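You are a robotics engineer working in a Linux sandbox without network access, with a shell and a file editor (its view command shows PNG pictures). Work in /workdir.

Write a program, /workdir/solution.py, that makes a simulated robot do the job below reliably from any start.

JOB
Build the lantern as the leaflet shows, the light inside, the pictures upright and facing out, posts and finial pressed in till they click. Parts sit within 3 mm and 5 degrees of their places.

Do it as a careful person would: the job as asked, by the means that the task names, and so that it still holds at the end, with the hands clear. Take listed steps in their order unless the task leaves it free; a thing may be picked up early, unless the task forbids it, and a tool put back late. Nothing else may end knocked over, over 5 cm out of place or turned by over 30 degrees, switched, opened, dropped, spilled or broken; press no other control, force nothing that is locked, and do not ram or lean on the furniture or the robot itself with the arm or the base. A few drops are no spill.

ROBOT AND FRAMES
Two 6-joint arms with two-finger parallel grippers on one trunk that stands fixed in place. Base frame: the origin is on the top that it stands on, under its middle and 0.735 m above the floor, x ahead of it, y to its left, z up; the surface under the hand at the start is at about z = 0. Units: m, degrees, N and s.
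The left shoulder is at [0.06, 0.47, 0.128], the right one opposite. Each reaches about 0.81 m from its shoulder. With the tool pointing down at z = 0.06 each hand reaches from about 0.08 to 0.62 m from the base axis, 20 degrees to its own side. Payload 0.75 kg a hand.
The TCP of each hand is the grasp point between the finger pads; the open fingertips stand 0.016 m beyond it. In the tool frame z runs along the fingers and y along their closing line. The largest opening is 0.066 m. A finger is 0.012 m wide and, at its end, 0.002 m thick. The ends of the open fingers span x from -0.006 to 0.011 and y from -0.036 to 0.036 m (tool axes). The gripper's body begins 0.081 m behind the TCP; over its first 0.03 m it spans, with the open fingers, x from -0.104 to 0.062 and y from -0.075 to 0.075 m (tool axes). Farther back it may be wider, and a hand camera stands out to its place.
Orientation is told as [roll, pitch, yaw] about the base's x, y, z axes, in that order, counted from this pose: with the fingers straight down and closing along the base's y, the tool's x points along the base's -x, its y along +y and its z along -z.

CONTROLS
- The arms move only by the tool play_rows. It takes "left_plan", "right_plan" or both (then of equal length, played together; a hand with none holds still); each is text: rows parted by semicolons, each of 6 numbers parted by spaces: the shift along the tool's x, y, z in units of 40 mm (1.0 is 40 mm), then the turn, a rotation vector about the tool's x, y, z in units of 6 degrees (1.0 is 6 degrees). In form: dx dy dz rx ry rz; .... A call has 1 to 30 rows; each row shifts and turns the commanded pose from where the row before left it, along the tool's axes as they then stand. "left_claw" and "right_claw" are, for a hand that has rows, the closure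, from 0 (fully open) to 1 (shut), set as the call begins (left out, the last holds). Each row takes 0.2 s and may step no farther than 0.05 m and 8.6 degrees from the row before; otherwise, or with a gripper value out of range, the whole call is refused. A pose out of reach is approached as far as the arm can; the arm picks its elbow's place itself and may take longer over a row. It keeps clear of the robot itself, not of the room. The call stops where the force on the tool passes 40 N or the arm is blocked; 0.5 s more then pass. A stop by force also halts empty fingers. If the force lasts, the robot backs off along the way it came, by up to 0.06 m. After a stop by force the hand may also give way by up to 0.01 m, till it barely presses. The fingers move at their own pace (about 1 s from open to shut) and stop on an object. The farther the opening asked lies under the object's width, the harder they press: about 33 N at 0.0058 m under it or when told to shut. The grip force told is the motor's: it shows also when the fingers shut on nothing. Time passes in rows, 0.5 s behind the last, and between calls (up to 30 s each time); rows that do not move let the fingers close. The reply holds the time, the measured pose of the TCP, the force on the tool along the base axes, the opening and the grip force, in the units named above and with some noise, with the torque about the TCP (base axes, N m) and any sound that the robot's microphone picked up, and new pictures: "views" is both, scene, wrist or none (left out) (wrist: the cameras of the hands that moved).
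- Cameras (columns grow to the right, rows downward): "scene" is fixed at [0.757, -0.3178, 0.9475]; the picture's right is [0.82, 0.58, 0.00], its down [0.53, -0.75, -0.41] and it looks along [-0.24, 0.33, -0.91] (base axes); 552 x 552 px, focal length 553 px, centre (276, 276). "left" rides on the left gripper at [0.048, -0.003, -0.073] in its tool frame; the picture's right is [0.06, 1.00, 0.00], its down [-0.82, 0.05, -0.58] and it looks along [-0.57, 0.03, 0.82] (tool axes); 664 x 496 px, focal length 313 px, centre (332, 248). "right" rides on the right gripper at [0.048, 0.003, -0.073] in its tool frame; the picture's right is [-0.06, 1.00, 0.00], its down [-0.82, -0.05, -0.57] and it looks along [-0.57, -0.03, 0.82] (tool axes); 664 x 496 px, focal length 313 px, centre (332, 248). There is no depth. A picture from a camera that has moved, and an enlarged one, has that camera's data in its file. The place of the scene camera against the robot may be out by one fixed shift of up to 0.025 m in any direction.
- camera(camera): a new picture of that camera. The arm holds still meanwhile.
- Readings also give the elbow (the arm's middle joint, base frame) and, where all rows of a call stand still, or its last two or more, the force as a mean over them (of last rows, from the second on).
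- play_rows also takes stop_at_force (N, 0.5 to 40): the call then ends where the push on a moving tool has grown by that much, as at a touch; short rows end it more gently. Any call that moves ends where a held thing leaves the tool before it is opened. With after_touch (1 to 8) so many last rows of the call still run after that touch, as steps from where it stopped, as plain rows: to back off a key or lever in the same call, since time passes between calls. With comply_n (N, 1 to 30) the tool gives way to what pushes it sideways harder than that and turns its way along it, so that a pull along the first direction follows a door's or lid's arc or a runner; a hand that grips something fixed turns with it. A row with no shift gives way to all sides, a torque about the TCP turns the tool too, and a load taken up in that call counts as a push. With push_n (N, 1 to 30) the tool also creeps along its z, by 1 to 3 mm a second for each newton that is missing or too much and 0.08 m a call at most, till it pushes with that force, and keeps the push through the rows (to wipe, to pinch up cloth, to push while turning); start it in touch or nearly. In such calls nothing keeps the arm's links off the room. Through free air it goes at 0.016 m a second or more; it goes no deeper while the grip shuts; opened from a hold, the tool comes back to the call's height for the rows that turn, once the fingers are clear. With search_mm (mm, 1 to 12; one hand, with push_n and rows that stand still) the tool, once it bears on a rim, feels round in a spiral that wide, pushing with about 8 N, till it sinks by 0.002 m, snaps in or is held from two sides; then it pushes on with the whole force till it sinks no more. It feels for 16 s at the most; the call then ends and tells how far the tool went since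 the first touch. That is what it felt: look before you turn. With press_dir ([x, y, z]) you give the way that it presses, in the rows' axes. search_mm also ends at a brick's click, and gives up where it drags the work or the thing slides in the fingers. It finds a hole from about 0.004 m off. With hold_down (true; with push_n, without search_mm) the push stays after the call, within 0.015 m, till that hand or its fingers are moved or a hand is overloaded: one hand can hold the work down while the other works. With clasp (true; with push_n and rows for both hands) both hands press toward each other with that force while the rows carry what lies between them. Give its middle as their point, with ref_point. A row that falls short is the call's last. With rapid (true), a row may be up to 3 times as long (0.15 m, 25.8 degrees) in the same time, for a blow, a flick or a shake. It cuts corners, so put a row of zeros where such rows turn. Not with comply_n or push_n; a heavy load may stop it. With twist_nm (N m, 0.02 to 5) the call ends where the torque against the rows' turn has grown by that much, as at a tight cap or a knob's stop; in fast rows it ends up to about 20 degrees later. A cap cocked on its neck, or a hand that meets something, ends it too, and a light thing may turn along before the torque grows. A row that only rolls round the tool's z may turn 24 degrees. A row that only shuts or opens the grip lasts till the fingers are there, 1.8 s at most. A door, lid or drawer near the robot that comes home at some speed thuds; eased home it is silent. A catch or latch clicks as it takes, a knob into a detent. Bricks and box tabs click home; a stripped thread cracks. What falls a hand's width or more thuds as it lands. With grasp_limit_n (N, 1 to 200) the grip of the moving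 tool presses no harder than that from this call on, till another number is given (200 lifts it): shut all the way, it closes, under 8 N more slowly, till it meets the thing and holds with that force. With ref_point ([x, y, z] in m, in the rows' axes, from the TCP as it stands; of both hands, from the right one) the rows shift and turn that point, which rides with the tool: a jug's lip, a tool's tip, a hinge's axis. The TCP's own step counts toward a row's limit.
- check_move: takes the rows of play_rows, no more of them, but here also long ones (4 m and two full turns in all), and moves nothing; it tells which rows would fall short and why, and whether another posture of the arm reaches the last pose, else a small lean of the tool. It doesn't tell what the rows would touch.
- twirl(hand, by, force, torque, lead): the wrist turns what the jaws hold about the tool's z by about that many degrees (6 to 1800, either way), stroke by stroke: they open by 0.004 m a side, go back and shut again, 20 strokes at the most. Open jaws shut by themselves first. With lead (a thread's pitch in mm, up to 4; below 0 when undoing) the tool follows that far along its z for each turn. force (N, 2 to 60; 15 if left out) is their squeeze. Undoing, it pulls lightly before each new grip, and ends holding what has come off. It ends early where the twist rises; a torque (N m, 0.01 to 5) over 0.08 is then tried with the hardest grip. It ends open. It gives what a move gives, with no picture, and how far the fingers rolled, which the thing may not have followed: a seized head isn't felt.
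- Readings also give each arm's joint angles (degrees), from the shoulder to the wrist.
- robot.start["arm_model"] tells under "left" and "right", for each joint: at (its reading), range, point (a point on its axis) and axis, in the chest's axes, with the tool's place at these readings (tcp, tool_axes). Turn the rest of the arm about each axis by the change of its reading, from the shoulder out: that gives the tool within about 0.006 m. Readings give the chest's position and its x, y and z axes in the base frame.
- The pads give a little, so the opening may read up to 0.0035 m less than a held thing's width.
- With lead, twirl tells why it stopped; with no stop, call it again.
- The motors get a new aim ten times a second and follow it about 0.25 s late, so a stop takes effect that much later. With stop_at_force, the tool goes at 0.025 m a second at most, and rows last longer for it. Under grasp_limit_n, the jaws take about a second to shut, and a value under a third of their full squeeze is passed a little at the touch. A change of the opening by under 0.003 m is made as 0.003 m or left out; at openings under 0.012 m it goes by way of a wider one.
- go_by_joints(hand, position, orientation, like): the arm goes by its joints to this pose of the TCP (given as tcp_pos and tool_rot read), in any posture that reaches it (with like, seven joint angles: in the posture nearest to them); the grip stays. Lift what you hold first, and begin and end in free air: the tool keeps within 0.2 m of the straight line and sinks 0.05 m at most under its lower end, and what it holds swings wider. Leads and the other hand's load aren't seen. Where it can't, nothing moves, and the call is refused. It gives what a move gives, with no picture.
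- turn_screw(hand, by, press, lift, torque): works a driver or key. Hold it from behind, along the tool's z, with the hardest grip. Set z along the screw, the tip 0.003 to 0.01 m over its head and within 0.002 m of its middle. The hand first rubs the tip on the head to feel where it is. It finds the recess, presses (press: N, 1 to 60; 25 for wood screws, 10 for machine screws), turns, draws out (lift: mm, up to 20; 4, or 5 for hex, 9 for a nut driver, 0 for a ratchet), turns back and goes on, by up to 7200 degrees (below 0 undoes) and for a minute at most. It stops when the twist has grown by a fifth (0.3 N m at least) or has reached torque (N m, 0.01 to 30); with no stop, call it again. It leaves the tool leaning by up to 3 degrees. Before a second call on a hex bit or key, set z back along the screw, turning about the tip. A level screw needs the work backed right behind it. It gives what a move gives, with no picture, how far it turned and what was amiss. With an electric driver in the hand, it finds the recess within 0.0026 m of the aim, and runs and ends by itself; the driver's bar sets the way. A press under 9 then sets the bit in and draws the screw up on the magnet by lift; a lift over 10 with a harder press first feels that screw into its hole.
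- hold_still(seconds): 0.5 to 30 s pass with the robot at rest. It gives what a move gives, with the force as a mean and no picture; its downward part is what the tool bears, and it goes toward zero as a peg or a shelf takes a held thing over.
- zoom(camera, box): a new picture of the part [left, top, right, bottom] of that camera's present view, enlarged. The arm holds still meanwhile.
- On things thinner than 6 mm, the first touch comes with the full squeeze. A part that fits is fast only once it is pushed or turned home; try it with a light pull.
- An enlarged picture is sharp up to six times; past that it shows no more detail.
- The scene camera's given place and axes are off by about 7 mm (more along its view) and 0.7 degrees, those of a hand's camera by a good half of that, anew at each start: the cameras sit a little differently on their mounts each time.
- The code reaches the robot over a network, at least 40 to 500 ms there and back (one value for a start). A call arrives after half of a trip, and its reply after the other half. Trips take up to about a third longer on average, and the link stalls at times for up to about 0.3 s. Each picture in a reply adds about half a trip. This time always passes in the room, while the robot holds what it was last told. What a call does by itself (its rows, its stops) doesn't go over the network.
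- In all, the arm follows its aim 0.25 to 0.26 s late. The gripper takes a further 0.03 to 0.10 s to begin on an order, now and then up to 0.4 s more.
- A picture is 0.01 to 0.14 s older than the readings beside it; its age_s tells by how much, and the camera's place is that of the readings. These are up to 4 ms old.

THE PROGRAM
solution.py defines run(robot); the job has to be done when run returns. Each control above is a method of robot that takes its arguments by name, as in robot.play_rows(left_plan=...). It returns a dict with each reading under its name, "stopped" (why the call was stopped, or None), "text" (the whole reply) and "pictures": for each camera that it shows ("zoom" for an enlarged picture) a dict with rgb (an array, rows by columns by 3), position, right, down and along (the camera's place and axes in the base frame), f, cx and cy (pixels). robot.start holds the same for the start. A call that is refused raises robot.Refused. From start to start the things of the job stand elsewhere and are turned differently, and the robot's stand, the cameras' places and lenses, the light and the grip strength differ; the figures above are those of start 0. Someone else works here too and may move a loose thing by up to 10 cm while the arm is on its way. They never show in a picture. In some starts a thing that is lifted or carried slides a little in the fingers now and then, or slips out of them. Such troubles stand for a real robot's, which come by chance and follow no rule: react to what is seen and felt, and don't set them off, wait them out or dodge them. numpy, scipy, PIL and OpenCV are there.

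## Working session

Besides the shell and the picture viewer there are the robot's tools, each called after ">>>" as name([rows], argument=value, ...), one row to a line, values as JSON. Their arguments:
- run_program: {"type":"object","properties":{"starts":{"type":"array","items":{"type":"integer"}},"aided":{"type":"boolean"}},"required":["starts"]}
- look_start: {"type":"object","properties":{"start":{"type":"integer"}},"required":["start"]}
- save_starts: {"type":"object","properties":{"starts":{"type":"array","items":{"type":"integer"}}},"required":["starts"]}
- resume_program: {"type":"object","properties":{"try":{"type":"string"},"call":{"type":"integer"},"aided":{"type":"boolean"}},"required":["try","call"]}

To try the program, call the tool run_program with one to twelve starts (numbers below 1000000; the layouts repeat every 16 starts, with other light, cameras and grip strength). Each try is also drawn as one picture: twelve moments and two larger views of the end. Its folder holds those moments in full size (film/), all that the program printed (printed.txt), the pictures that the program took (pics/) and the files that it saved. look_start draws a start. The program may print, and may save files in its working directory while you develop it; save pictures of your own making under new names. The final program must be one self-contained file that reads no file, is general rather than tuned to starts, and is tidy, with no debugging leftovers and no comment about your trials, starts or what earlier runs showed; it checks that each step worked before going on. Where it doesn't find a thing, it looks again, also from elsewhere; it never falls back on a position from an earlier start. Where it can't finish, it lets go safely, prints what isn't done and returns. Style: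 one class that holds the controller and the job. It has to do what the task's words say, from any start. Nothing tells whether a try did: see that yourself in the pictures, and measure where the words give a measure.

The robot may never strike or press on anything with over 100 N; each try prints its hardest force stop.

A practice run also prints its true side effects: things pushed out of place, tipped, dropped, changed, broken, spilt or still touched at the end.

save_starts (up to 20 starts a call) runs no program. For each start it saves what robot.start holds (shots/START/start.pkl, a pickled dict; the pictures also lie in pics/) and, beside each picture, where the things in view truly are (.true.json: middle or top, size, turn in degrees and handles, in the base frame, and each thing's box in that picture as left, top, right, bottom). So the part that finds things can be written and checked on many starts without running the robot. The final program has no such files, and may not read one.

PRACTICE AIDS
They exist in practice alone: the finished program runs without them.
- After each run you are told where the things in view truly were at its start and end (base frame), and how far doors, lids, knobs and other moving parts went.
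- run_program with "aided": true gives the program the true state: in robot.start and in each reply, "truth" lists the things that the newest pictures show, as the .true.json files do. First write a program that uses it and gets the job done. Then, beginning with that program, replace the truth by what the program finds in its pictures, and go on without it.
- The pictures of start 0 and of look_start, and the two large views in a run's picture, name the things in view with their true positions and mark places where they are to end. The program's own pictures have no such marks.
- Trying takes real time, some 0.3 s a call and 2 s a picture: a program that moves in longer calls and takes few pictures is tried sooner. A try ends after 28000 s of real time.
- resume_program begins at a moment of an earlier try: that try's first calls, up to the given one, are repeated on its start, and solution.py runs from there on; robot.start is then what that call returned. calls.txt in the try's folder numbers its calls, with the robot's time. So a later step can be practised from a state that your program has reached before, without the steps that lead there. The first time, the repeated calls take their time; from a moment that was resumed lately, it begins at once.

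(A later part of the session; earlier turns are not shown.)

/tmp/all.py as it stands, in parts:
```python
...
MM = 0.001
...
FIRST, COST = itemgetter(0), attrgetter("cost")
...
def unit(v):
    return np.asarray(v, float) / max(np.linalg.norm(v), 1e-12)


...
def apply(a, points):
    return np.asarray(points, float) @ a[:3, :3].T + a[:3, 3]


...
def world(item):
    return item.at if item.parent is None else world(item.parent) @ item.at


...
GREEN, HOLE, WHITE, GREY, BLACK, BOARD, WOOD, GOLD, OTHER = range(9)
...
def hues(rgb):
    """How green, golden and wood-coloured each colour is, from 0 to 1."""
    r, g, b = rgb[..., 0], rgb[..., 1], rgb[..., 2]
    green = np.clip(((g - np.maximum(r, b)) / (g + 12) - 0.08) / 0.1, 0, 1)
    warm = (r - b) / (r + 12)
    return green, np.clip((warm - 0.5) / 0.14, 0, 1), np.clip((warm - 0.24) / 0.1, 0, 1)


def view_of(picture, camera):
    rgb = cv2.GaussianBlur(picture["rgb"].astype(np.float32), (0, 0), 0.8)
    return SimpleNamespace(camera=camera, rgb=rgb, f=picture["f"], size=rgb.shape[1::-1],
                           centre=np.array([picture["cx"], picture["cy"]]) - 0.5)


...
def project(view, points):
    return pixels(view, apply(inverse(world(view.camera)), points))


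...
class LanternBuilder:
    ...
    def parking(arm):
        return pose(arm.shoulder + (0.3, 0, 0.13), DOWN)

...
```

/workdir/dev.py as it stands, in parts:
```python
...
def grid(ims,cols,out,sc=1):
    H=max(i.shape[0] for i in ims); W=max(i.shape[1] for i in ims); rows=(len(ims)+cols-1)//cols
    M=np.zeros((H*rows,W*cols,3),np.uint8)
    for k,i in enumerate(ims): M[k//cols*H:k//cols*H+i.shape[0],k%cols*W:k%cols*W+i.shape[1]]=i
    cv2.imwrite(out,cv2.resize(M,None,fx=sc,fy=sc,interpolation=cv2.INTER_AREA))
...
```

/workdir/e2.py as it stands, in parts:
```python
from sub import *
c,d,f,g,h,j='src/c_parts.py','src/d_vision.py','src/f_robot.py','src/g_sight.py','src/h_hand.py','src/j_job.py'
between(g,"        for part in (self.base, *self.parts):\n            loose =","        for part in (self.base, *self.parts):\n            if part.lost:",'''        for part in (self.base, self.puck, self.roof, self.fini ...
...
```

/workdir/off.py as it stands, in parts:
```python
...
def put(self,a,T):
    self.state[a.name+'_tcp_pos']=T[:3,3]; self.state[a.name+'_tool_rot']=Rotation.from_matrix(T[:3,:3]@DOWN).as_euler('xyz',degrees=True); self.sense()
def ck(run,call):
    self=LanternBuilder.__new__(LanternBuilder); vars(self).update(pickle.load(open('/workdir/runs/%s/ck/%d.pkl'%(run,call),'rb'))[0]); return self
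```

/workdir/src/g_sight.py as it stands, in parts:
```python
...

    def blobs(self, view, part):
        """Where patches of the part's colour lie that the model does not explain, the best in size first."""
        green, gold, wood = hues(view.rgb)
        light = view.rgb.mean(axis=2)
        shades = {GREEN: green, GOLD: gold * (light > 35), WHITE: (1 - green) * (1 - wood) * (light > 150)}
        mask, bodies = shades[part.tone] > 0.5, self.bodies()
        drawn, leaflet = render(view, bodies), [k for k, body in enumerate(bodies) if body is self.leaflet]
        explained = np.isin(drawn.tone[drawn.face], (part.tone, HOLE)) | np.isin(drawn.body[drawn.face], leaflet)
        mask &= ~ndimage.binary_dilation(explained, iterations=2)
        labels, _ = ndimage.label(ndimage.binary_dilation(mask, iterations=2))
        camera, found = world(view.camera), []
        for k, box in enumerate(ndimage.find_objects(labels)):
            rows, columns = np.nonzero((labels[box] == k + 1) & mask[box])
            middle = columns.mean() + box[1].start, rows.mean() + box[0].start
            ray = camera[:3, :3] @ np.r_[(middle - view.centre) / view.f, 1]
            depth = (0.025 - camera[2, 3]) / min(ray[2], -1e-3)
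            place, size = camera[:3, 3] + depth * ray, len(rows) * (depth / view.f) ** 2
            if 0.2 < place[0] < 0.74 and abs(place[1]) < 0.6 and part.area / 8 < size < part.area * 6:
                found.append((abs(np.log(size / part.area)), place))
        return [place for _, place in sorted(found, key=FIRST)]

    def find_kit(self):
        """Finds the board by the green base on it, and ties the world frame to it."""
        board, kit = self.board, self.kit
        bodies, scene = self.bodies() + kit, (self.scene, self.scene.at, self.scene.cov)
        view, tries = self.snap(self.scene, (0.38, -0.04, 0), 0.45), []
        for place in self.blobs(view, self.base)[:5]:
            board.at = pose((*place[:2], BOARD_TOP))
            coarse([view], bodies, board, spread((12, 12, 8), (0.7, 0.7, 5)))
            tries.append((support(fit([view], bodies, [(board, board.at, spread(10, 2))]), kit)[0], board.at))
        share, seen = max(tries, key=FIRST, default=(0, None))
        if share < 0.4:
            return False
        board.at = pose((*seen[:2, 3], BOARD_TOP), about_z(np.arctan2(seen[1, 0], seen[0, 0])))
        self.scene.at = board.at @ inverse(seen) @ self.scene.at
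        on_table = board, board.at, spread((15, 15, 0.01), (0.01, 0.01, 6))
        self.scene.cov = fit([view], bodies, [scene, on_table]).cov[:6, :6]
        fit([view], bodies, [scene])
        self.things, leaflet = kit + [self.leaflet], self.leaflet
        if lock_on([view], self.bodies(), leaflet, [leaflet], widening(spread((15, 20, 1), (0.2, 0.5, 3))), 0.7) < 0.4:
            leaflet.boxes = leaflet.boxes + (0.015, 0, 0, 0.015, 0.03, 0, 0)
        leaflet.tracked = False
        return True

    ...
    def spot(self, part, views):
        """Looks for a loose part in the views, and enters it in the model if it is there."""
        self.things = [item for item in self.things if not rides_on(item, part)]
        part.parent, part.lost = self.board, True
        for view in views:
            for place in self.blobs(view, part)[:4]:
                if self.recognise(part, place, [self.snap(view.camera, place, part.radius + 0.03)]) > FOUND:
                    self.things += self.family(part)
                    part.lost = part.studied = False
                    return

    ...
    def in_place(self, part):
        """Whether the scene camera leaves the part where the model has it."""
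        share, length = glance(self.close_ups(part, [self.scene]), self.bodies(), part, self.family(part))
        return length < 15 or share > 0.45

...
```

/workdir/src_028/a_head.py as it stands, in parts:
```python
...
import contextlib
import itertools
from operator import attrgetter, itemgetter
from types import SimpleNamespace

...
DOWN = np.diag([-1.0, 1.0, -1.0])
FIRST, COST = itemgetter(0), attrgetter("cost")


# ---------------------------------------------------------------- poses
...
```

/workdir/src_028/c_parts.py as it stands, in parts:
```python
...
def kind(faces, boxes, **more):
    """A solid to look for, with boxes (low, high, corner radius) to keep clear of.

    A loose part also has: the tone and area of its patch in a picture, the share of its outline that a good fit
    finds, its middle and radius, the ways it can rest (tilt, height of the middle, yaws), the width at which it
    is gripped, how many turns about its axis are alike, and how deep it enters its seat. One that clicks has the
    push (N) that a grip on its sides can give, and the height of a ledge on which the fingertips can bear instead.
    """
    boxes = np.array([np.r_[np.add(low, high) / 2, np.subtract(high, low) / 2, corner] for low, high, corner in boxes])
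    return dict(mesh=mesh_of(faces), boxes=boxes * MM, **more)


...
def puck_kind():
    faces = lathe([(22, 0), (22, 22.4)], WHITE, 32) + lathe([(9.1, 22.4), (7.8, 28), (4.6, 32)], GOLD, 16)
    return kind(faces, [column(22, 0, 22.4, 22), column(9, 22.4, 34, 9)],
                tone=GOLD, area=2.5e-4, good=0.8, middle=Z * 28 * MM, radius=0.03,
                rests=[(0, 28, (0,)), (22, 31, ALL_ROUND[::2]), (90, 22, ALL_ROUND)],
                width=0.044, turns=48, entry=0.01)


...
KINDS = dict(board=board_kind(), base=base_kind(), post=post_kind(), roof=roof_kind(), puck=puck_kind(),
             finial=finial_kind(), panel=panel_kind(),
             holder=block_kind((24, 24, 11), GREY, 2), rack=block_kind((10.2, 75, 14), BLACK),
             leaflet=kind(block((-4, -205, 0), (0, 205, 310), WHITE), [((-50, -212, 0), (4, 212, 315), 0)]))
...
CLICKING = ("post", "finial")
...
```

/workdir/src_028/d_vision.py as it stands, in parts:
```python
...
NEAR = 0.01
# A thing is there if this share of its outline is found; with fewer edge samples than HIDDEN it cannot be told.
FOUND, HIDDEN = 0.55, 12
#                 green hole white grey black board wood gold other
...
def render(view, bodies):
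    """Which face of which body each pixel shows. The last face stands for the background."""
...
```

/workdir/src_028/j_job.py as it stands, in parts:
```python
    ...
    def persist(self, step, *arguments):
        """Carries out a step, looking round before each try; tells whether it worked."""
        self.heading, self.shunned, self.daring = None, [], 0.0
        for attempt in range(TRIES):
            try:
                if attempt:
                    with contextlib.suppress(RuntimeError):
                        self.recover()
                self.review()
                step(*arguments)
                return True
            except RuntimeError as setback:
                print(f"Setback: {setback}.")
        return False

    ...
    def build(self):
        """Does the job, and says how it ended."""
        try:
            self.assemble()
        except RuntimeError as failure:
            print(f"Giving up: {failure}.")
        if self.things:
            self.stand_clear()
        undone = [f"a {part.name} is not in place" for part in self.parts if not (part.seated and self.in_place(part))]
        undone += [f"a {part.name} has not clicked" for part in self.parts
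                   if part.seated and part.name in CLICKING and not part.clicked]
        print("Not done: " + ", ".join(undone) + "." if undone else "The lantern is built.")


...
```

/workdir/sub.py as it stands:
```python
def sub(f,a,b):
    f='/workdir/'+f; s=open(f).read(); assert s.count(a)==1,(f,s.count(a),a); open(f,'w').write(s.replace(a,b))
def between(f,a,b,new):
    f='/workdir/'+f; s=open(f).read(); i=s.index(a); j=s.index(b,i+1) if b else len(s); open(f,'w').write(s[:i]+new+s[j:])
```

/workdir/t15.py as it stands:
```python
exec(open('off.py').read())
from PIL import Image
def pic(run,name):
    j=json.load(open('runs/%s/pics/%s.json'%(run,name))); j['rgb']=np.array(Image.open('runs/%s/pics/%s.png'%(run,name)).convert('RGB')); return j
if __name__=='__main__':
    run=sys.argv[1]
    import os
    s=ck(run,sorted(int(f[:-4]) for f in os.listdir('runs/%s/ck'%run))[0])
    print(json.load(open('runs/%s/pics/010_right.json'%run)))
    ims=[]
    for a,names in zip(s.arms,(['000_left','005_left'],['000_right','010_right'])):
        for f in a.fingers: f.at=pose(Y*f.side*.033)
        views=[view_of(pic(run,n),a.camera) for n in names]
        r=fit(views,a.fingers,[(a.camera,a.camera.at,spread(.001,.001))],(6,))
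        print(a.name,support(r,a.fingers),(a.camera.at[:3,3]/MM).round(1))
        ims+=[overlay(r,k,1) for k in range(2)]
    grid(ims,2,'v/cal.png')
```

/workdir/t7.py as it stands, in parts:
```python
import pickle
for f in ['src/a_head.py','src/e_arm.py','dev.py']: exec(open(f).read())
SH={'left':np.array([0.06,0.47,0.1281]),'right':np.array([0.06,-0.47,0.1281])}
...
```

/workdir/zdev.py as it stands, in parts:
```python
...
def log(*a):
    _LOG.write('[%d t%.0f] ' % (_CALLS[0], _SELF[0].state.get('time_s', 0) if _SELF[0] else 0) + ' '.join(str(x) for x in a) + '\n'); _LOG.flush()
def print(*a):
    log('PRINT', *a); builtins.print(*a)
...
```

View /workdir/v/m.png

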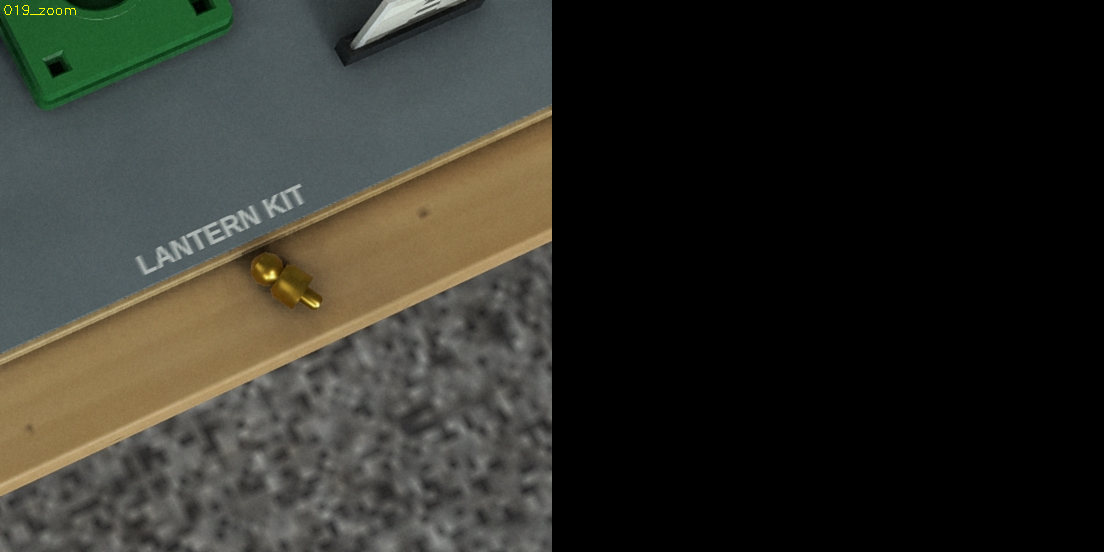

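```bash
cd /workdir && cat > t18.py <<'E'
exec(open('t15.py').read().split("if __name__")[0])
run='028_start42'
s=ck(run,73)
for a in s.arms: put(s,a,s.parking(a))
s.things=[t for t in s.things if t is not s.puck]
ims=[]
for n in ('016_zoom','017_zoom'):
    v=view_of(pic(run,n),s.scene)
    g,gold,w=hues(v.rgb); print(s.blobs(v,s.puck))
    p=project(v,apply(world(s.puck),(0,0,.03))); print(p)
    u,vv=p.astype(int)
    if 10<u<540 and 10<vv<540: print(v.rgb[vv-6:vv+7:2,u-6:u+7:2].astype(int).tolist()); print(gold[vv-8:vv+9,u-8:u+9].round(1))
    ims+=[v.rgb[...,::-1].astype(np.uint8),np.dstack([gold*255]*3).astype(np.uint8)]
grid(ims,2,'v/m.png')
E
python3 t18.py
```

```text
[]
[465.42  90.03]
[[[129, 130, 114], [132, 130, 109], [137, 132, 108], [136, 131, 106], [136, 134, 115], [141, 141, 126], [143, 145, 131]], [[133, 128, 100], [135, 124, 80], [135, 120, 69], [132, 115, 63], [132, 117, 72], [141, 134, 103], [142, 142, 124]], [[140, 127, 76], [147, 128, 60], [154, 133, 60], [158, 134, 58], [158, 135, 61], [150, 133, 71], [146, 140, 107]], [[151, 131, 64], [168, 145, 66], [184, 160, 74], [190, 165, 76], [187, 162, 72], [175, 153, 71], [156, 144, 93]], [[163, 142, 65], [187, 163, 76], [200, 175, 83], [205, 181, 88], [207, 182, 90], [194, 171, 81], [171, 155, 94]], [[167, 145, 68], [187, 165, 74], [204, 181, 89], [215, 195, 107], [215, 194, 105], [200, 177, 87], [176, 159, 98]], [[162, 143, 81], [179, 156, 72], [193, 170, 81], [205, 184, 94], [203, 182, 92], [195, 173, 92], [170, 158, 109]]]
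[[0.  0.  0.  0.  0.  0.  0.  0.  0.  0.  0.  0.  0.  0.  0.  0.  0. ]
 [0.  0.  0.  0.  0.  0.  0.  0.  0.  0.  0.  0.  0.  0.  0.  0.  0. ]
 [0.  0.  0.  0.  0.  0.  0.  0.  0.  0.  0.  0.  0.  0.  0.  0.  0. ]
 [0.  0.  0.  0.  0.  0.  0.  0.  0.  0.  0.  0.  0.  0.  0.  0.  0. ]
 [0.  0.  0.  0.  0.  0.  0.  0.  0.  0.  0.  0.  0.  0.  0.  0.  0. ]
 [0.  0.  0.  0.  0.  0.1 0.2 0.3 0.5 0.4 0.2 0.  0.  0.  0.  0.  0. ]
 [0.  0.  0.  0.  0.3 0.4 0.5 0.5 0.6 0.6 0.5 0.3 0.  0.  0.  0.  0. ]
 [0.  0.  0.  0.3 0.5 0.5 0.5 0.5 0.5 0.5 0.6 0.5 0.3 0.  0.  0.  0. ]
 [0.  0.  0.2 0.4 0.5 0.4 0.4 0.4 0.4 0.5 0.5 0.5 0.4 0.  0.  0.  0. ]
 [0.  0.  0.4 0.5 0.4 0.4 0.4 0.4 0.4 0.4 0.4 0.5 0.4 0.  0.  0.  0. ]
 [0.  0.  0.4 0.5 0.4 0.4 0.3 0.3 0.3 0.2 0.3 0.4 0.3 0.1 0.  0.  0. ]
 [0.  0.  0.4 0.5 0.4 0.4 0.3 0.2 0.1 0.  0.  0.2 0.3 0.1 0.  0.  0. ]
 [0.  0.  0.4 0.5 0.5 0.4 0.2 0.  0.  0.  0.  0.1 0.2 0.  0.  0.  0. ]
 [0.  0.  0.2 0.5 0.5 0.4 0.2 0.  0.  0.  0.  0.2 0.2 0.  0.  0.  0. ]
 [0.  0.  0.  0.2 0.4 0.4 0.3 0.2 0.1 0.  0.1 0.2 0.  0.  0.  0.  0. ]
 [0.  0.  0.  0.  0.1 0.3 0.3 0.3 0.2 0.1 0.1 0.  0.  0.  0.  0.  0. ]
 [0.  0.  0.  0.  0.  0.  0.  0.  0.  0.  0.  0.  0.  0.  0.  0.  0. ]]
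[]
[102.38 228.11]
[[[132, 131, 116], [134, 131, 109], [135, 130, 104], [131, 126, 100], [138, 134, 114], [143, 143, 129], [144, 146, 134]], [[134, 127, 97], [133, 121, 77], [131, 117, 65], [124, 109, 57], [125, 111, 67], [139, 128, 100], [144, 143, 126]], [[141, 125, 71], [147, 126, 61], [151, 129, 59], [151, 129, 56], [150, 127, 57], [142, 123, 65], [140, 131, 98]], [[154, 133, 63], [170, 147, 68], [180, 156, 73], [182, 159, 74], [182, 158, 72], [172, 150, 70], [149, 135, 82]], [[163, 141, 64], [184, 161, 75], [193, 168, 78], [198, 174, 84], [200, 177, 87], [190, 166, 78], [167, 149, 84]], [[171, 149, 69], [188, 165, 76], [202, 179, 89], [213, 192, 107], [214, 194, 108], [196, 174, 83], [176, 158, 87]], [[170, 151, 74], [187, 164, 75], [201, 178, 89], [211, 189, 104], [207, 186, 99], [194, 171, 85], [174, 158, 97]]]
[[0.  0.  0.  0.  0.  0.  0.  0.  0.  0.  0.  0.  0.  0.  0.  0.  0. ]
 [0.  0.  0.  0.  0.  0.  0.  0.  0.  0.  0.  0.  0.  0.  0.  0.  0. ]
 [0.  0.  0.  0.  0.  0.  0.  0.  0.  0.  0.  0.  0.  0.  0.  0.  0. ]
 [0.  0.  0.  0.  0.  0.  0.  0.  0.  0.  0.  0.  0.  0.  0.  0.  0. ]
 [0.  0.  0.  0.  0.  0.  0.  0.  0.  0.  0.  0.  0.  0.  0.  0.  0. ]
 [0.  0.  0.  0.  0.  0.1 0.2 0.4 0.5 0.4 0.3 0.  0.  0.  0.  0.  0. ]
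 [0.  0.  0.  0.1 0.3 0.4 0.4 0.5 0.6 0.6 0.5 0.4 0.  0.  0.  0.  0. ]
 [0.  0.  0.1 0.4 0.4 0.5 0.5 0.5 0.5 0.5 0.5 0.5 0.3 0.  0.  0.  0. ]
 [0.  0.  0.3 0.4 0.4 0.4 0.4 0.4 0.4 0.4 0.5 0.5 0.4 0.1 0.  0.  0. ]
 [0.  0.2 0.5 0.4 0.4 0.4 0.4 0.4 0.4 0.4 0.4 0.4 0.4 0.2 0.  0.  0. ]
 [0.  0.3 0.5 0.4 0.4 0.4 0.4 0.4 0.3 0.2 0.2 0.3 0.4 0.2 0.  0.  0. ]
 [0.  0.3 0.5 0.4 0.4 0.4 0.3 0.2 0.1 0.  0.  0.2 0.4 0.3 0.  0.  0. ]
 [0.  0.2 0.4 0.4 0.4 0.3 0.2 0.  0.  0.  0.  0.1 0.3 0.2 0.  0.  0. ]
 [0.  0.1 0.4 0.4 0.4 0.3 0.1 0.  0.  0.  0.  0.1 0.3 0.2 0.  0.  0. ]
 [0.  0.  0.2 0.4 0.5 0.4 0.2 0.  0.  0.  0.  0.2 0.2 0.  0.  0.  0. ]
 [0.  0.  0.  0.2 0.4 0.4 0.3 0.1 0.1 0.1 0.2 0.2 0.  0.  0.  0.  0. ]
 [0.  0.  0.  0.  0.1 0.2 0.2 0.2 0.2 0.2 0.1 0.  0.  0.  0.  0.  0. ]]
```

View /workdir/v/m.png

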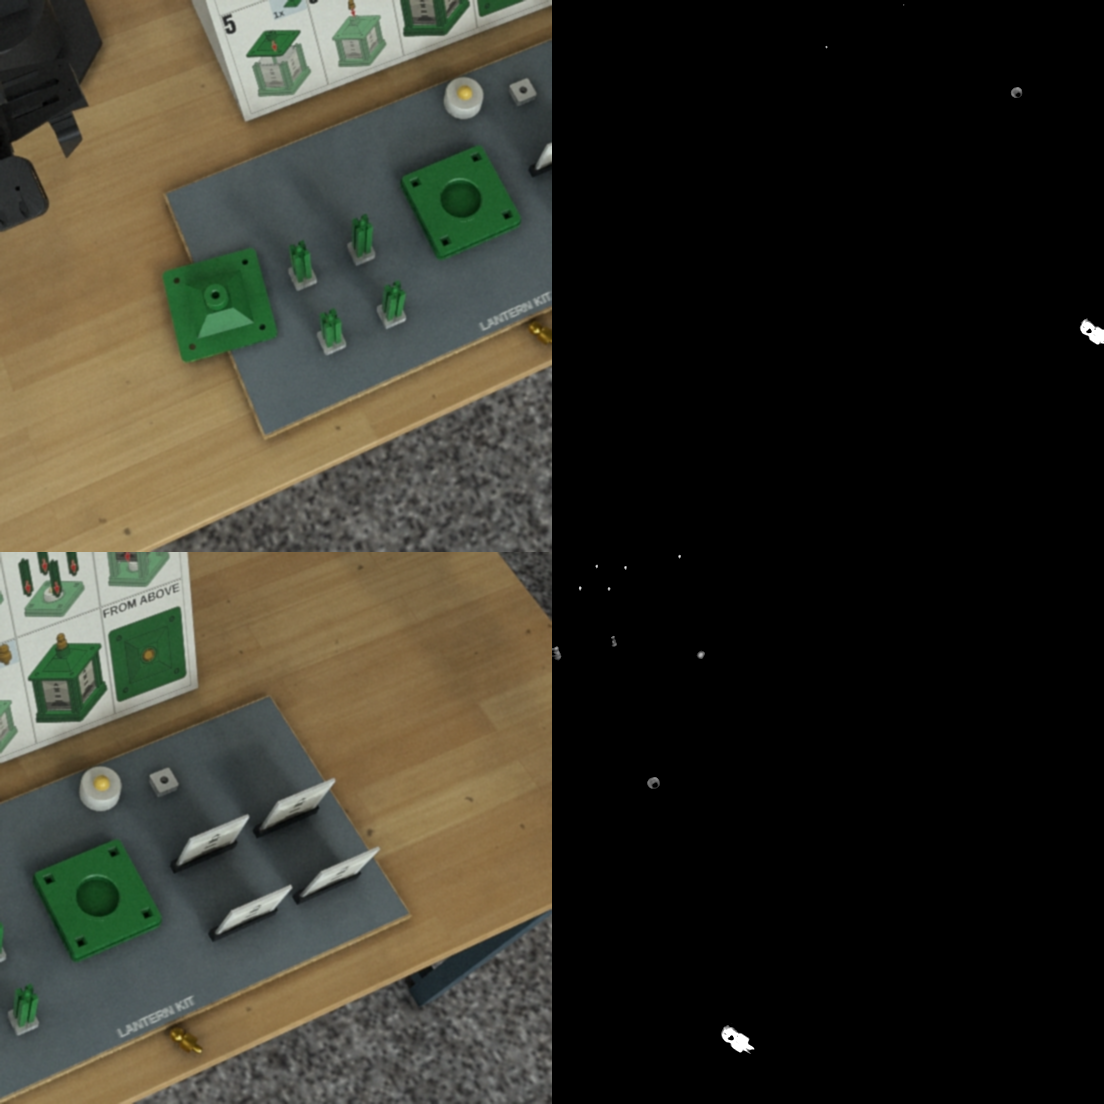

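```bash
cd /workdir && grep -h "recognise" runs/02[5678]_start*/log.txt | awk '{k=$5" "$6; for(i=7;i<=NF;i++) if ($i ~ /\]$/) {print k, $(i+1); break}}' | sort | awk '{a[$1" "$2]=a[$1" "$2]" "$3} END{for(k in a) print k":"a[k]}' | sed 's/0\././g' | cut -c1-520
cat > t19.py <<'E'
exec(open('t15.py').read().split("if __name__")[0])
import os
seen=set()
for d in sorted(glob.glob('runs/02[68]_start*'))[::-1]:
    run=d.split('/')[1]; n=run.split('start')[1]
    if n in seen or not os.path.exists(d+'/pics/017_zoom.png'): continue
    seen.add(n)
    cks=sorted(int(f[:-4]) for f in os.listdir('runs/%s/ck'%run))
    s=ck(run,cks[1] if n=='42' else cks[0])
    out=run
    for nm in ('016_zoom','017_zoom'):
        v=view_of(pic(run,nm),s.scene); L=v.rgb.mean(axis=2)
        def at(p,r=2):
            u,w=project(v,p).astype(int)
            return v.rgb[w-r:w+r+1,u-r:u+r+1].reshape(-1,3).mean(axis=0) if 10<u<540 and 10<w<540 else None
        f=at(apply(world(s.puck),(0,0,.028)),3)
        if f is None: continue
        top=np.median([at(apply(world(s.puck),(.016*np.cos(a),.016*np.sin(a),.0224)),0) for a in np.arange(8)*.78 if at(apply(world(s.puck),(.016*np.cos(a),.016*np.sin(a),.0224)),0) is not None],axis=0)
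        warm=(v.rgb[...,0]-v.rgb[...,2])/(v.rgb[...,0]+12); wd=warm>.3
        W=np.median(v.rgb[wd],axis=0)
        out+=' flame %s warm %.2f g/r %.2f | wood warm %.2f (99%% %.2f) g/r %.2f | top %s L %.0f med %.0f ratio %.2f'%(f.astype(int),(f[0]-f[2])/(f[0]+12),f[1]/f[0],np.median(warm[wd]),np.percentile(warm[wd],99),W[1]/W[0],top.astype(int),top.mean(),np.median(L),top.mean()/np.median(L)); break
    print(out)
E
python3 t19.py
```

```text
puck [.59: 1.00
finial [.55: .98
puck 1: .00 .37 .38 .38 .42 .43 .44 .45 .47 .49 .60 .82 .89 .92 .93 .93 .94 .95 .97 .98 .99 .99 .99 .99 1.00 1.00 1.00 1.00 1.00 1.00 1.00 1.00 1.00 1.00 1.00 1.00
finial [.66: .95
finial [.48: .93
puck 2: .43 .79 .84 .86 .87 .89 .89 .90 .90 .90 .91 .91 .92 .92 .92 .92 .93 .94 .94 .96 .96 .96 .97 .97 .98 .98
roof 1: .84 .86 .87 .88 .88 .88 .89 .90 .91 .92 .92 .92 .92 .93 .93 .94 .94 .94 .94 .94 .94 .95 .95 .96
puck [.4: 1.00
base 1: .93
roof 2: .80 .80 .85 .91 .92 .92 .93 .93 .93 .93 .93 .93 .94 .94 .94 .94 .95 .95 .95 .95 .96 .96 .96 .97
puck [.61: 1.00 1.00
puck [.52: .44
puck [: .26 .31 .38 .43 .48 .99 .99 1.00 1.00 1.00 1.00 1.00 1.00
finial [.4: 1.00
base 2: .96
puck [.71: .48
puck [.6: 1.00 1.00
roof [: .26 .84 .86 .90 .91 .92 .93 .93 .94 .94 .95 .95 .97 .98
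puck [.7: .35
finial [.6: .96
puck [.37: 1.00
finial 1: .00 .00 .00 .00 .00 .00 .00 .00 .00 .00 .00 .00 .00 .00 .00 .00 .00 .00 .00 .00 .00 .00 .00 .00 .00 .00 .00 .00 .82 .89 .90 .90 .92 .93 .94 .94 .94 .94 .95 .95 .95 .96 .97 .97 .97 .98 .98 .98 1.00 1.00 1.00 1.00 1.00 1.00 1.00 1.00 1.00
puck [.65: .99
finial [.51: .70
finial [.33: .99
finial 2: .73 .84 .85 .85 .90 .90 .91 .91 .93 .93 .94 .94 .95 .96 .96 .96 .97 .97 .97 .97 .97 .98 .98 .98 .98 .99 .99 .99 1.00
finial [.53: .98
finial [: .94 1.00 1.00 1.00
028_start46 flame [164 134  59] warm 0.59 g/r 0.82 | wood warm 0.46 (99% 0.51) g/r 0.78 | top [150 143 130] L 141 med 97 ratio 1.45
028_start45 flame [211 179  89] warm 0.55 g/r 0.85 | wood warm 0.42 (99% 0.47) g/r 0.80 | top [191 185 174] L 184 med 105 ratio 1.76
028_start44 flame [172 138  61] warm 0.60 g/r 0.80 | wood warm 0.48 (99% 0.52) g/r 0.76 | top [156 146 130] L 145 med 99 ratio 1.46Traceback (most recent call last):
  File "/workdir/t19.py", line 12, in <module>
    v=view_of(pic(run,nm),s.scene); L=v.rgb.mean(axis=2)
              ~~~^^^^^^^^
  File "<string>", line 4, in pic
FileNotFoundError: [Errno 2] No such file or directory: 'runs/028_start43/pics/016_zoom.json'
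```

```bash
cd /workdir && python3 - <<'E'
s=open('t19.py').read()
s=s.replace("for nm in ('016_zoom','017_zoom'):","for nm in [os.path.basename(f)[:-4] for f in sorted(glob.glob(d+'/pics/*zoom.png'))][5:7]:").replace(" or not os.path.exists(d+'/pics/017_zoom.png')","")
open('t19.py','w').write(s)
E
python3 t19.py
```

```text
028_start46 flame [164 134  59] warm 0.59 g/r 0.82 | wood warm 0.46 (99% 0.51) g/r 0.78 | top [150 143 130] L 141 med 97 ratio 1.45
028_start45 flame [211 179  89] warm 0.55 g/r 0.85 | wood warm 0.42 (99% 0.47) g/r 0.80 | top [191 185 174] L 184 med 105 ratio 1.76
028_start44 flame [172 138  61] warm 0.60 g/r 0.80 | wood warm 0.48 (99% 0.52) g/r 0.76 | top [156 146 130] L 145 med 99 ratio 1.46
028_start43 flame [218 182  87] warm 0.57 g/r 0.83 | wood warm 0.46 (99% 0.50) g/r 0.78 | top [205 197 179] L 194 med 110 ratio 1.76
028_start42 flame [180 157  74] warm 0.55 g/r 0.87 | wood warm 0.41 (99% 0.47) g/r 0.83 | top [155 157 145] L 153 med 93 ratio 1.64
028_start41 flame [218 184  86] warm 0.57 g/r 0.84 | wood warm 0.45 (99% 0.50) g/r 0.79 | top [183 177 162] L 175 med 110 ratio 1.59
028_start40 flame [179 146  68] warm 0.58 g/r 0.82 | wood warm 0.45 (99% 0.50) g/r 0.78 | top [161 154 141] L 152 med 90 ratio 1.70
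028_start39 flame [204 178  88] warm 0.53 g/r 0.87 | wood warm 0.41 (99% 0.45) g/r 0.82 | top [208 210 201] L 207 med 95 ratio 2.16
028_start36 flame [243 214 107] warm 0.53 g/r 0.88 | wood warm 0.44 (99% 0.49) g/r 0.81 | top [213 208 190] L 204 med 122 ratio 1.67
028_start35 flame [208 177  85] warm 0.56 g/r 0.85 | wood warm 0.44 (99% 0.49) g/r 0.81 | top [186 184 167] L 180 med 105 ratio 1.71
028_start32 flame [218 186  92] warm 0.55 g/r 0.86 | wood warm 0.40 (99% 0.45) g/r 0.83 | top [199 196 182] L 193 med 109 ratio 1.77
028_start17 flame [233 197  95] warm 0.56 g/r 0.85 | wood warm 0.46 (99% 0.50) g/r 0.78 | top [205 197 181] L 195 med 116 ratio 1.68
026_start38 flame [195 161  73] warm 0.59 g/r 0.83 | wood warm 0.45 (99% 0.49) g/r 0.79 | top [177 171 156] L 169 med 103 ratio 1.64
026_start37 flame [194 160  71] warm 0.60 g/r 0.82 | wood warm 0.44 (99% 0.49) g/r 0.79 | top [177 170 151] L 167 med 114 ratio 1.46
026_start34 flame [206 174  86] warm 0.55 g/r 0.85 | wood warm 0.41 (99% 0.46) g/r 0.81 | top [220 219 214] L 218 med 101 ratio 2.16
026_start31 flame [220 181  84] warm 0.58 g/r 0.83 | wood warm 0.46 (99% 0.51) g/r 0.78 | top [238 230 213] L 227 med 97 ratio 2.34
026_start30 flame [157 132  67] warm 0.53 g/r 0.84 | wood warm 0.45 (99% 0.50) g/r 0.79 | top [137 132 119] L 130 med 97 ratio 1.34
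026_start29 flame [199 168  79] warm 0.57 g/r 0.84 | wood warm 0.43 (99% 0.48) g/r 0.80 | top [188 183 170] L 181 med 102 ratio 1.77
026_start27 flame [219 183  88] warm 0.56 g/r 0.84 | wood warm 0.44 (99% 0.48) g/r 0.79 | top [197 190 176] L 188 med 106 ratio 1.77
```

```bash
cd /workdir && python3 - <<'E'
from sub import *
import re
p='src/c_parts.py'; s=open(p).read()
s=s.replace("tone=GOLD, area=2.5e-4,","patches={GOLD: 2.5e-4, WHITE: 0.0018},")
s=re.sub(r"tone=(GREEN|GOLD|WHITE), area=([0-9.e-]+),",r"patches={\1: \2},",s)
s=s.replace("the tone and area of its patch in a picture,","the areas of its coloured patches,")
open(p,'w').write(s)
between('src/g_sight.py','    def blobs(','    def find_kit','''    def blobs(self, view, part):
        """Where patches of the part's colours lie that the model does not explain, the best in size first."""
        green, gold, wood = hues(view.rgb)
        light, bodies, camera, found = view.rgb.mean(axis=2), self.bodies(), world(view.camera), []
        shades = {GREEN: green, GOLD: gold * (light > 35),
                  WHITE: (1 - green) * (1 - wood) * (light > 1.2 * np.median(light))}
        drawn, leaflet = render(view, bodies), [k for k, body in enumerate(bodies) if body is self.leaflet]
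        for tone, area in part.patches.items():
            explained = np.isin(drawn.tone, (tone, HOLE, GREY)) | np.isin(drawn.body, leaflet)
            mask = (shades[tone] > 0.5) & ~ndimage.binary_dilation(explained[drawn.face], iterations=2)
            if tone == WHITE:
                mask = ndimage.binary_opening(mask, iterations=2)
            labels, _ = ndimage.label(ndimage.binary_dilation(mask, iterations=2))
            for k, box in enumerate(ndimage.find_objects(labels)):
                rows, columns = np.nonzero((labels[box] == k + 1) & mask[box])
                middle = columns.mean() + box[1].start, rows.mean() + box[0].start
                ray = camera[:3, :3] @ np.r_[(middle - view.centre) / view.f, 1]
                depth = (0.025 - camera[2, 3]) / min(ray[2], -1e-3)
                place, size = camera[:3, 3] + depth * ray, len(rows) * (depth / view.f) ** 2
                if 0.2 < place[0] < 0.74 and abs(place[1]) < 0.6 and area / 8 < size < area * 6:
                    found.append((abs(np.log(size / area)), place))
        return [place for _, place in sorted(found, key=FIRST)]

''')
sub('src/g_sight.py','part.radius + 0.03)]) > FOUND:','part.radius + 0.03)]) > SURE:')
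sub('src/d_vision.py','''# A thing is there if this share of its outline is found; with fewer edge samples than HIDDEN it cannot be told.
FOUND, HIDDEN = 0.55, 12''','''# The share of its outline that shows a thing to be where it was expected, and where it was not.
FOUND, SURE = 0.55, 0.65
# With fewer edge samples than this, a thing counts as hidden.
HIDDEN = 12''')
E
grep -n "patches" src/c_parts.py | awk '{print length($0), $0}' | cut -c1-170
cat > t20.py <<'E'
exec(open('t15.py').read().split("if __name__")[0])
import os
seen=set()
for d in sorted(glob.glob('runs/02[68]_start*'))[::-1]:
    run=d.split('/')[1]; n=run.split('start')[1]
    if n in seen: continue
    seen.add(n)
    cks=sorted(int(f[:-4]) for f in os.listdir('runs/%s/ck'%run))
    s=ck(run,cks[1] if n=='42' else cks[0])
    for a in s.arms: put(s,a,s.parking(a))
    s.things=[t for t in s.things if t is not s.puck and t is not s.finial]
    s.puck.patches=KINDS['puck']['patches']
    out=run; true=apply(world(s.puck),s.puck.middle)
    for nm in [os.path.basename(f)[:-4] for f in sorted(glob.glob(d+'/pics/*zoom.png'))][5:7]:
        v=view_of(pic(run,nm),s.scene)
        ray=unit(true-s.scene.at[:3,3])
        out+=' | '+' '.join('%.0f'%(np.linalg.norm(np.cross(p-true,ray))/MM) for p in s.blobs(v,s.puck))
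    print(out)
E
python3 t20.py
```

```text
105 13:    A loose part also has: the areas of its coloured patches, the share of its outline that a good fit
114 37:                patches={GREEN: 0.011}, good=0.85, middle=Z * 20 * MM, radius=0.09, rests=[(0, 38, ALL_ROUND)])
87 49:                patches={GREEN: 0.0016}, good=0.76, middle=Z * 40 * MM, radius=0.05,
119 63:                patches={GREEN: 0.011}, good=0.85, middle=Z * 10 * MM, radius=0.075, rests=[(0, 10, QUARTER_ROUND)],
100 70:                patches={GOLD: 2.5e-4, WHITE: 0.0018}, good=0.8, middle=Z * 28 * MM, radius=0.03,
84 79:                patches={GOLD: 4e-4}, good=0.78, middle=Z * 10 * MM, radius=0.02,
106 92:        patches={WHITE: 0.005}, good=0.9, middle=Z * 40 * MM, radius=0.05, rests=[(50, 27, ALL_ROUND)],
028_start46 | 265 | 161 8 1 258
028_start45 | 9 3 | 8 188 3
028_start44 | 260 | 9 221 2 260
028_start43 |  | 2 262 2 120
028_start42 | 9 267 240 | 9 268 240
028_start41 | 15 3 236 | 10 300 1 232
028_start40 | 228 5 1 293 | 229 293 372 406
028_start39 | 2 175 4 | 519
028_start36 | 209 5 3 | 9 209 3
028_start35 | 6 2 | 6 350 1
028_start32 | 12 3 471 | 10 304 3
028_start17 | 336 162 | 6 2 152
026_start38 | 4 1 | 479 297
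026_start37 | 9 2 | 9 243 2 269
026_start34 | 4 61 2 | 4 324 2 62
026_start31 | 6 3 61 | 5 250 2 61
026_start30 | 157 14 3 209 | 156 13 215 3
026_start29 | 9 2 | 8 181 2
026_start27 | 4 1 105 | 3 262 1 105
```

```bash
cd /workdir && python3 - <<'E'
from sub import *
between('src/c_parts.py','    A loose part also has:','    """\n    boxes = np.array','''    A loose part also has: the areas of its coloured patches, the share of its outline that a good fit finds, its
    middle and radius, the ways it can rest (tilt, height of the middle, yaws), the width at which it is gripped,
    how many turns about its axis are alike, and how deep it enters its seat. One that clicks has the push (N)
    that a grip on its sides can give, and the height of a ledge on which the fingertips can bear instead.
''')
sub('src/a_head.py','import itertools\n','import itertools\nfrom collections import Counter\n')
sub('src/a_head.py','FIRST, COST = itemgetter(0), attrgetter("cost")\n','FIRST, COST = itemgetter(0), attrgetter("cost")\nSETBACKS = RuntimeError, np.linalg.LinAlgError\n')
s=open('src/j_job.py').read()
s=s.replace('contextlib.suppress(RuntimeError)','contextlib.suppress(*SETBACKS)').replace('except RuntimeError as','except SETBACKS as')
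open('src/j_job.py','w').write(s)
between('src/j_job.py','        undone = [f"a {part.name} is not in place"','\n\ndef run','''        faults = Counter(f"{part.name} not in place" if not (part.seated and self.in_place(part))
                         else f"{part.name} not clicked" if part.name in CLICKING and not part.clicked else None
                         for part in self.parts)
        undone = ", ".join(f"{count} x {fault}" for fault, count in faults.items() if fault)
        print(f"Not done: {undone}." if undone else "The lantern is built.")
''')
E
tail -22 src/j_job.py; cat t8.py; grep -H "Setback" runs/02[567]_start*/log.txt | sed 's/runs.//; s/log.txt:.*PRINT Setback://' | sort | uniq -c
```

```text
                    if arm.held:
                        self.set_aside(arm)
                    self.park(arm)
                    break

    def build(self):
        """Does the job, and says how it ended."""
        try:
            self.assemble()
        except SETBACKS as failure:
            print(f"Giving up: {failure}.")
        if self.things:
            self.stand_clear()
        faults = Counter(f"{part.name} not in place" if not (part.seated and self.in_place(part))
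                         else f"{part.name} not clicked" if part.name in CLICKING and not part.clicked else None
                         for part in self.parts)
        undone = ", ".join(f"{count} x {fault}" for fault, count in faults.items() if fault)
        print(f"Not done: {undone}." if undone else "The lantern is built.")


def run(robot):
    LanternBuilder(robot).build()
exec(open('off.py').read())
def desc(h):
    if h is None: return 'NONE'
    if isinstance(h,np.ndarray): return 'stage%s'%(h[:2,3]*1000).round()
    g=h.grip; p=apply(g,PINCH)/MM
    s='%s%+d@%d,%d%s'%(h.arm.name[0],round(np.arctan2(-g[1,2],-g[2,2])/DEG) if abs(g[0,1])>.9 else round(np.arctan2(-g[0,2],-g[2,2])/DEG),round(p[1]),round(p[2]),'^' if g[2,0]>0 else 'v')
    return s+('>'+desc(h.then) if getattr(h,'then',None) is not None else '')
if __name__=='__main__':
  for n in map(int,sys.argv[1:]):
    self=fake(n); print(n,'y0',self.board.at[1,3])
    for parts,seats in self.steps():
        parts,seats=list(parts),list(seats)
        while parts:
            t=time.time(); k,part=self.next_pair(parts,seats)
            h=self.plan(part,seats[k]); print('  ',part.name,(part.at[:2,3]*1000).round(),'->',(seats[k][:2,3]*1000).round(),desc(h),h and round(h.cost,1),'%.0fs'%(time.time()-t))
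            part.parent,part.at=self.base,seats.pop(k); parts=[p for p in parts if p is not part]
      3 025_start17/ the panel is not where it was.
      1 025_start18/ the post caught on the rim.
      1 025_start24/ the roof is not where it was.
      4 025_start27/ the puck is not where it was.
      1 025_start28/ the puck caught on the rim.
      1 025_start29/ the panel caught on a post.
      4 025_start30/ no grip brings the finial to its place.
      1 025_start31/ the puck is not where it was.
      3 025_start31/ the right arm has no clear way.
      1 026_start17/ the panel is not where it was.
      1 026_start27/ the post caught on the rim.
      1 026_start29/ no grip brings the finial to its place.
      1 026_start30/ the post caught on the rim.
      1 026_start31/ no grip brings the finial to its place.
      4 026_start32/ the panel is not where it was.
      1 026_start34/ the roof caught on the rim.
      1 026_start35/ the base is not where it was.
      1 026_start35/ the panel is not where it was.
      2 026_start36/ the panel is not where it was.
      7 026_start36/ the post caught on the rim.
      7 026_start39/ the finial is not to be found.
      1 026_start39/ the finial is not where it was.
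```

```bash
cd /workdir && python3 - <<'E'
from sub import *
between('src/j_job.py','        faults = Counter(','\n\ndef run','''        faults = Counter(filter(None, map(self.fault, self.parts)))
        undone = ", ".join(f"{count} x {fault}" for fault, count in faults.items())
        print(f"Not done: {undone}." if undone else "The lantern is built.")
''')
sub('src/j_job.py','    def build(self):','''    def fault(self, part):
        """What is amiss with a part at the end, if anything."""
        if not (part.seated and self.in_place(part)):
            return f"{part.name} not in place"
        if part.name in CLICKING and not part.clicked:
            return f"{part.name} not clicked"
        return None

    def build(self):''')
E
(python3 t8.py 0 1 2 3 4 5 6 7 > v/p1.txt &  python3 t8.py 8 9 10 11 12 13 14 15 > v/p2.txt; wait); cat v/p1.txt v/p2.txt | awk '/y0/{printf "\n%s:",$1; next}{printf " %s %s",substr($1,1,2),$(NF-1)}'; ./build.sh dev
```

```text
0: pu 1.8 po 0.7 po 0.2 po 0.2 po 0.0 pa 4.1 pa 1.8 pa 1.8 pa 1.6 ro 0.2 fi 4.1
1: pu 18.2 po 0.4 po 0.0 po 0.0 po 0.0 pa 5.9 pa 3.8 pa 3.6 pa 3.6 ro 0.1 fi 6.7
2: pu 6.3 po 0.7 po 0.2 po 0.2 po 0.0 pa 4.1 pa 1.4 pa 3.3 pa 1.0 ro 0.2 fi 3.2
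3: pu 1.9 po 0.7 po 0.2 po 0.2 po 0.0 pa 4.1 pa 1.4 pa 3.3 pa 1.2 ro 0.2 fi 3.2
4: pu 3.6 po 1.2 po 0.5 po 0.4 po 0.2 pa 3.4 pa 5.5 pa 0.9 pa 0.5 ro 0.4 fi 10.7
5: pu 0.7 po 0.4 po 0.0 po 0.0 po 0.0 pa 5.7 pa 3.8 pa 1.3 pa 3.5 ro 0.1 fi 3.7
6: pu 1.6 po 2.4 po 1.0 po 0.9 po 0.4 pa 2.2 pa 5.1 pa 0.6 pa 0.3 ro 0.7 fi 3.2
7: pu 2.0 po 0.7 po 0.2 po 0.2 po 0.0 pa 4.1 pa 2.3 pa 2.5 pa 1.8 ro 0.2 fi 3.5
8: pu 1.0 po 0.7 po 0.2 po 0.2 po 0.0 pa 4.1 pa 1.4 pa 3.3 pa 1.0 ro 0.2 fi 11.2
9: pu 1.0 po 0.7 po 0.2 po 0.2 po 0.0 pa 4.1 pa 3.9 pa 3.3 pa 1.8 ro 0.2 fi 18.9
10: pu 1.0 po 0.7 po 0.2 po 0.2 po 0.0 pa 4.1 pa 1.4 pa 2.5 pa 1.8 ro 0.2 fi None
11: pu 11.6 po 1.2 po 0.5 po 0.4 po 0.2 pa 3.4 pa 5.5 pa 0.9 pa 0.5 ro 0.4 fi 2.9
12: pu 2.1 po 0.7 po 0.2 po 0.2 po 0.0 pa 4.1 pa 1.4 pa 3.3 pa 1.1 ro 0.2 fi 11.9
13: pu 1.7 po 0.7 po 0.2 po 0.2 po 0.0 pa 4.1 pa 1.4 pa 3.3 pa 1.0 ro 0.2 fi 7.6
14: pu 2.1 po 0.7 po 0.2 po 0.2 po 0.0 pa 4.1 pa 2.1 pa 2.5 pa 1.9 ro 0.2 fi 14.6
15: pu 8.0 po 0.7 po 0.2 po 0.2 po 0.0 pa 4.1 pa 1.4 pa 3.3 pa 1.1 ro 0.2 fi 6.02149 solution.py
```

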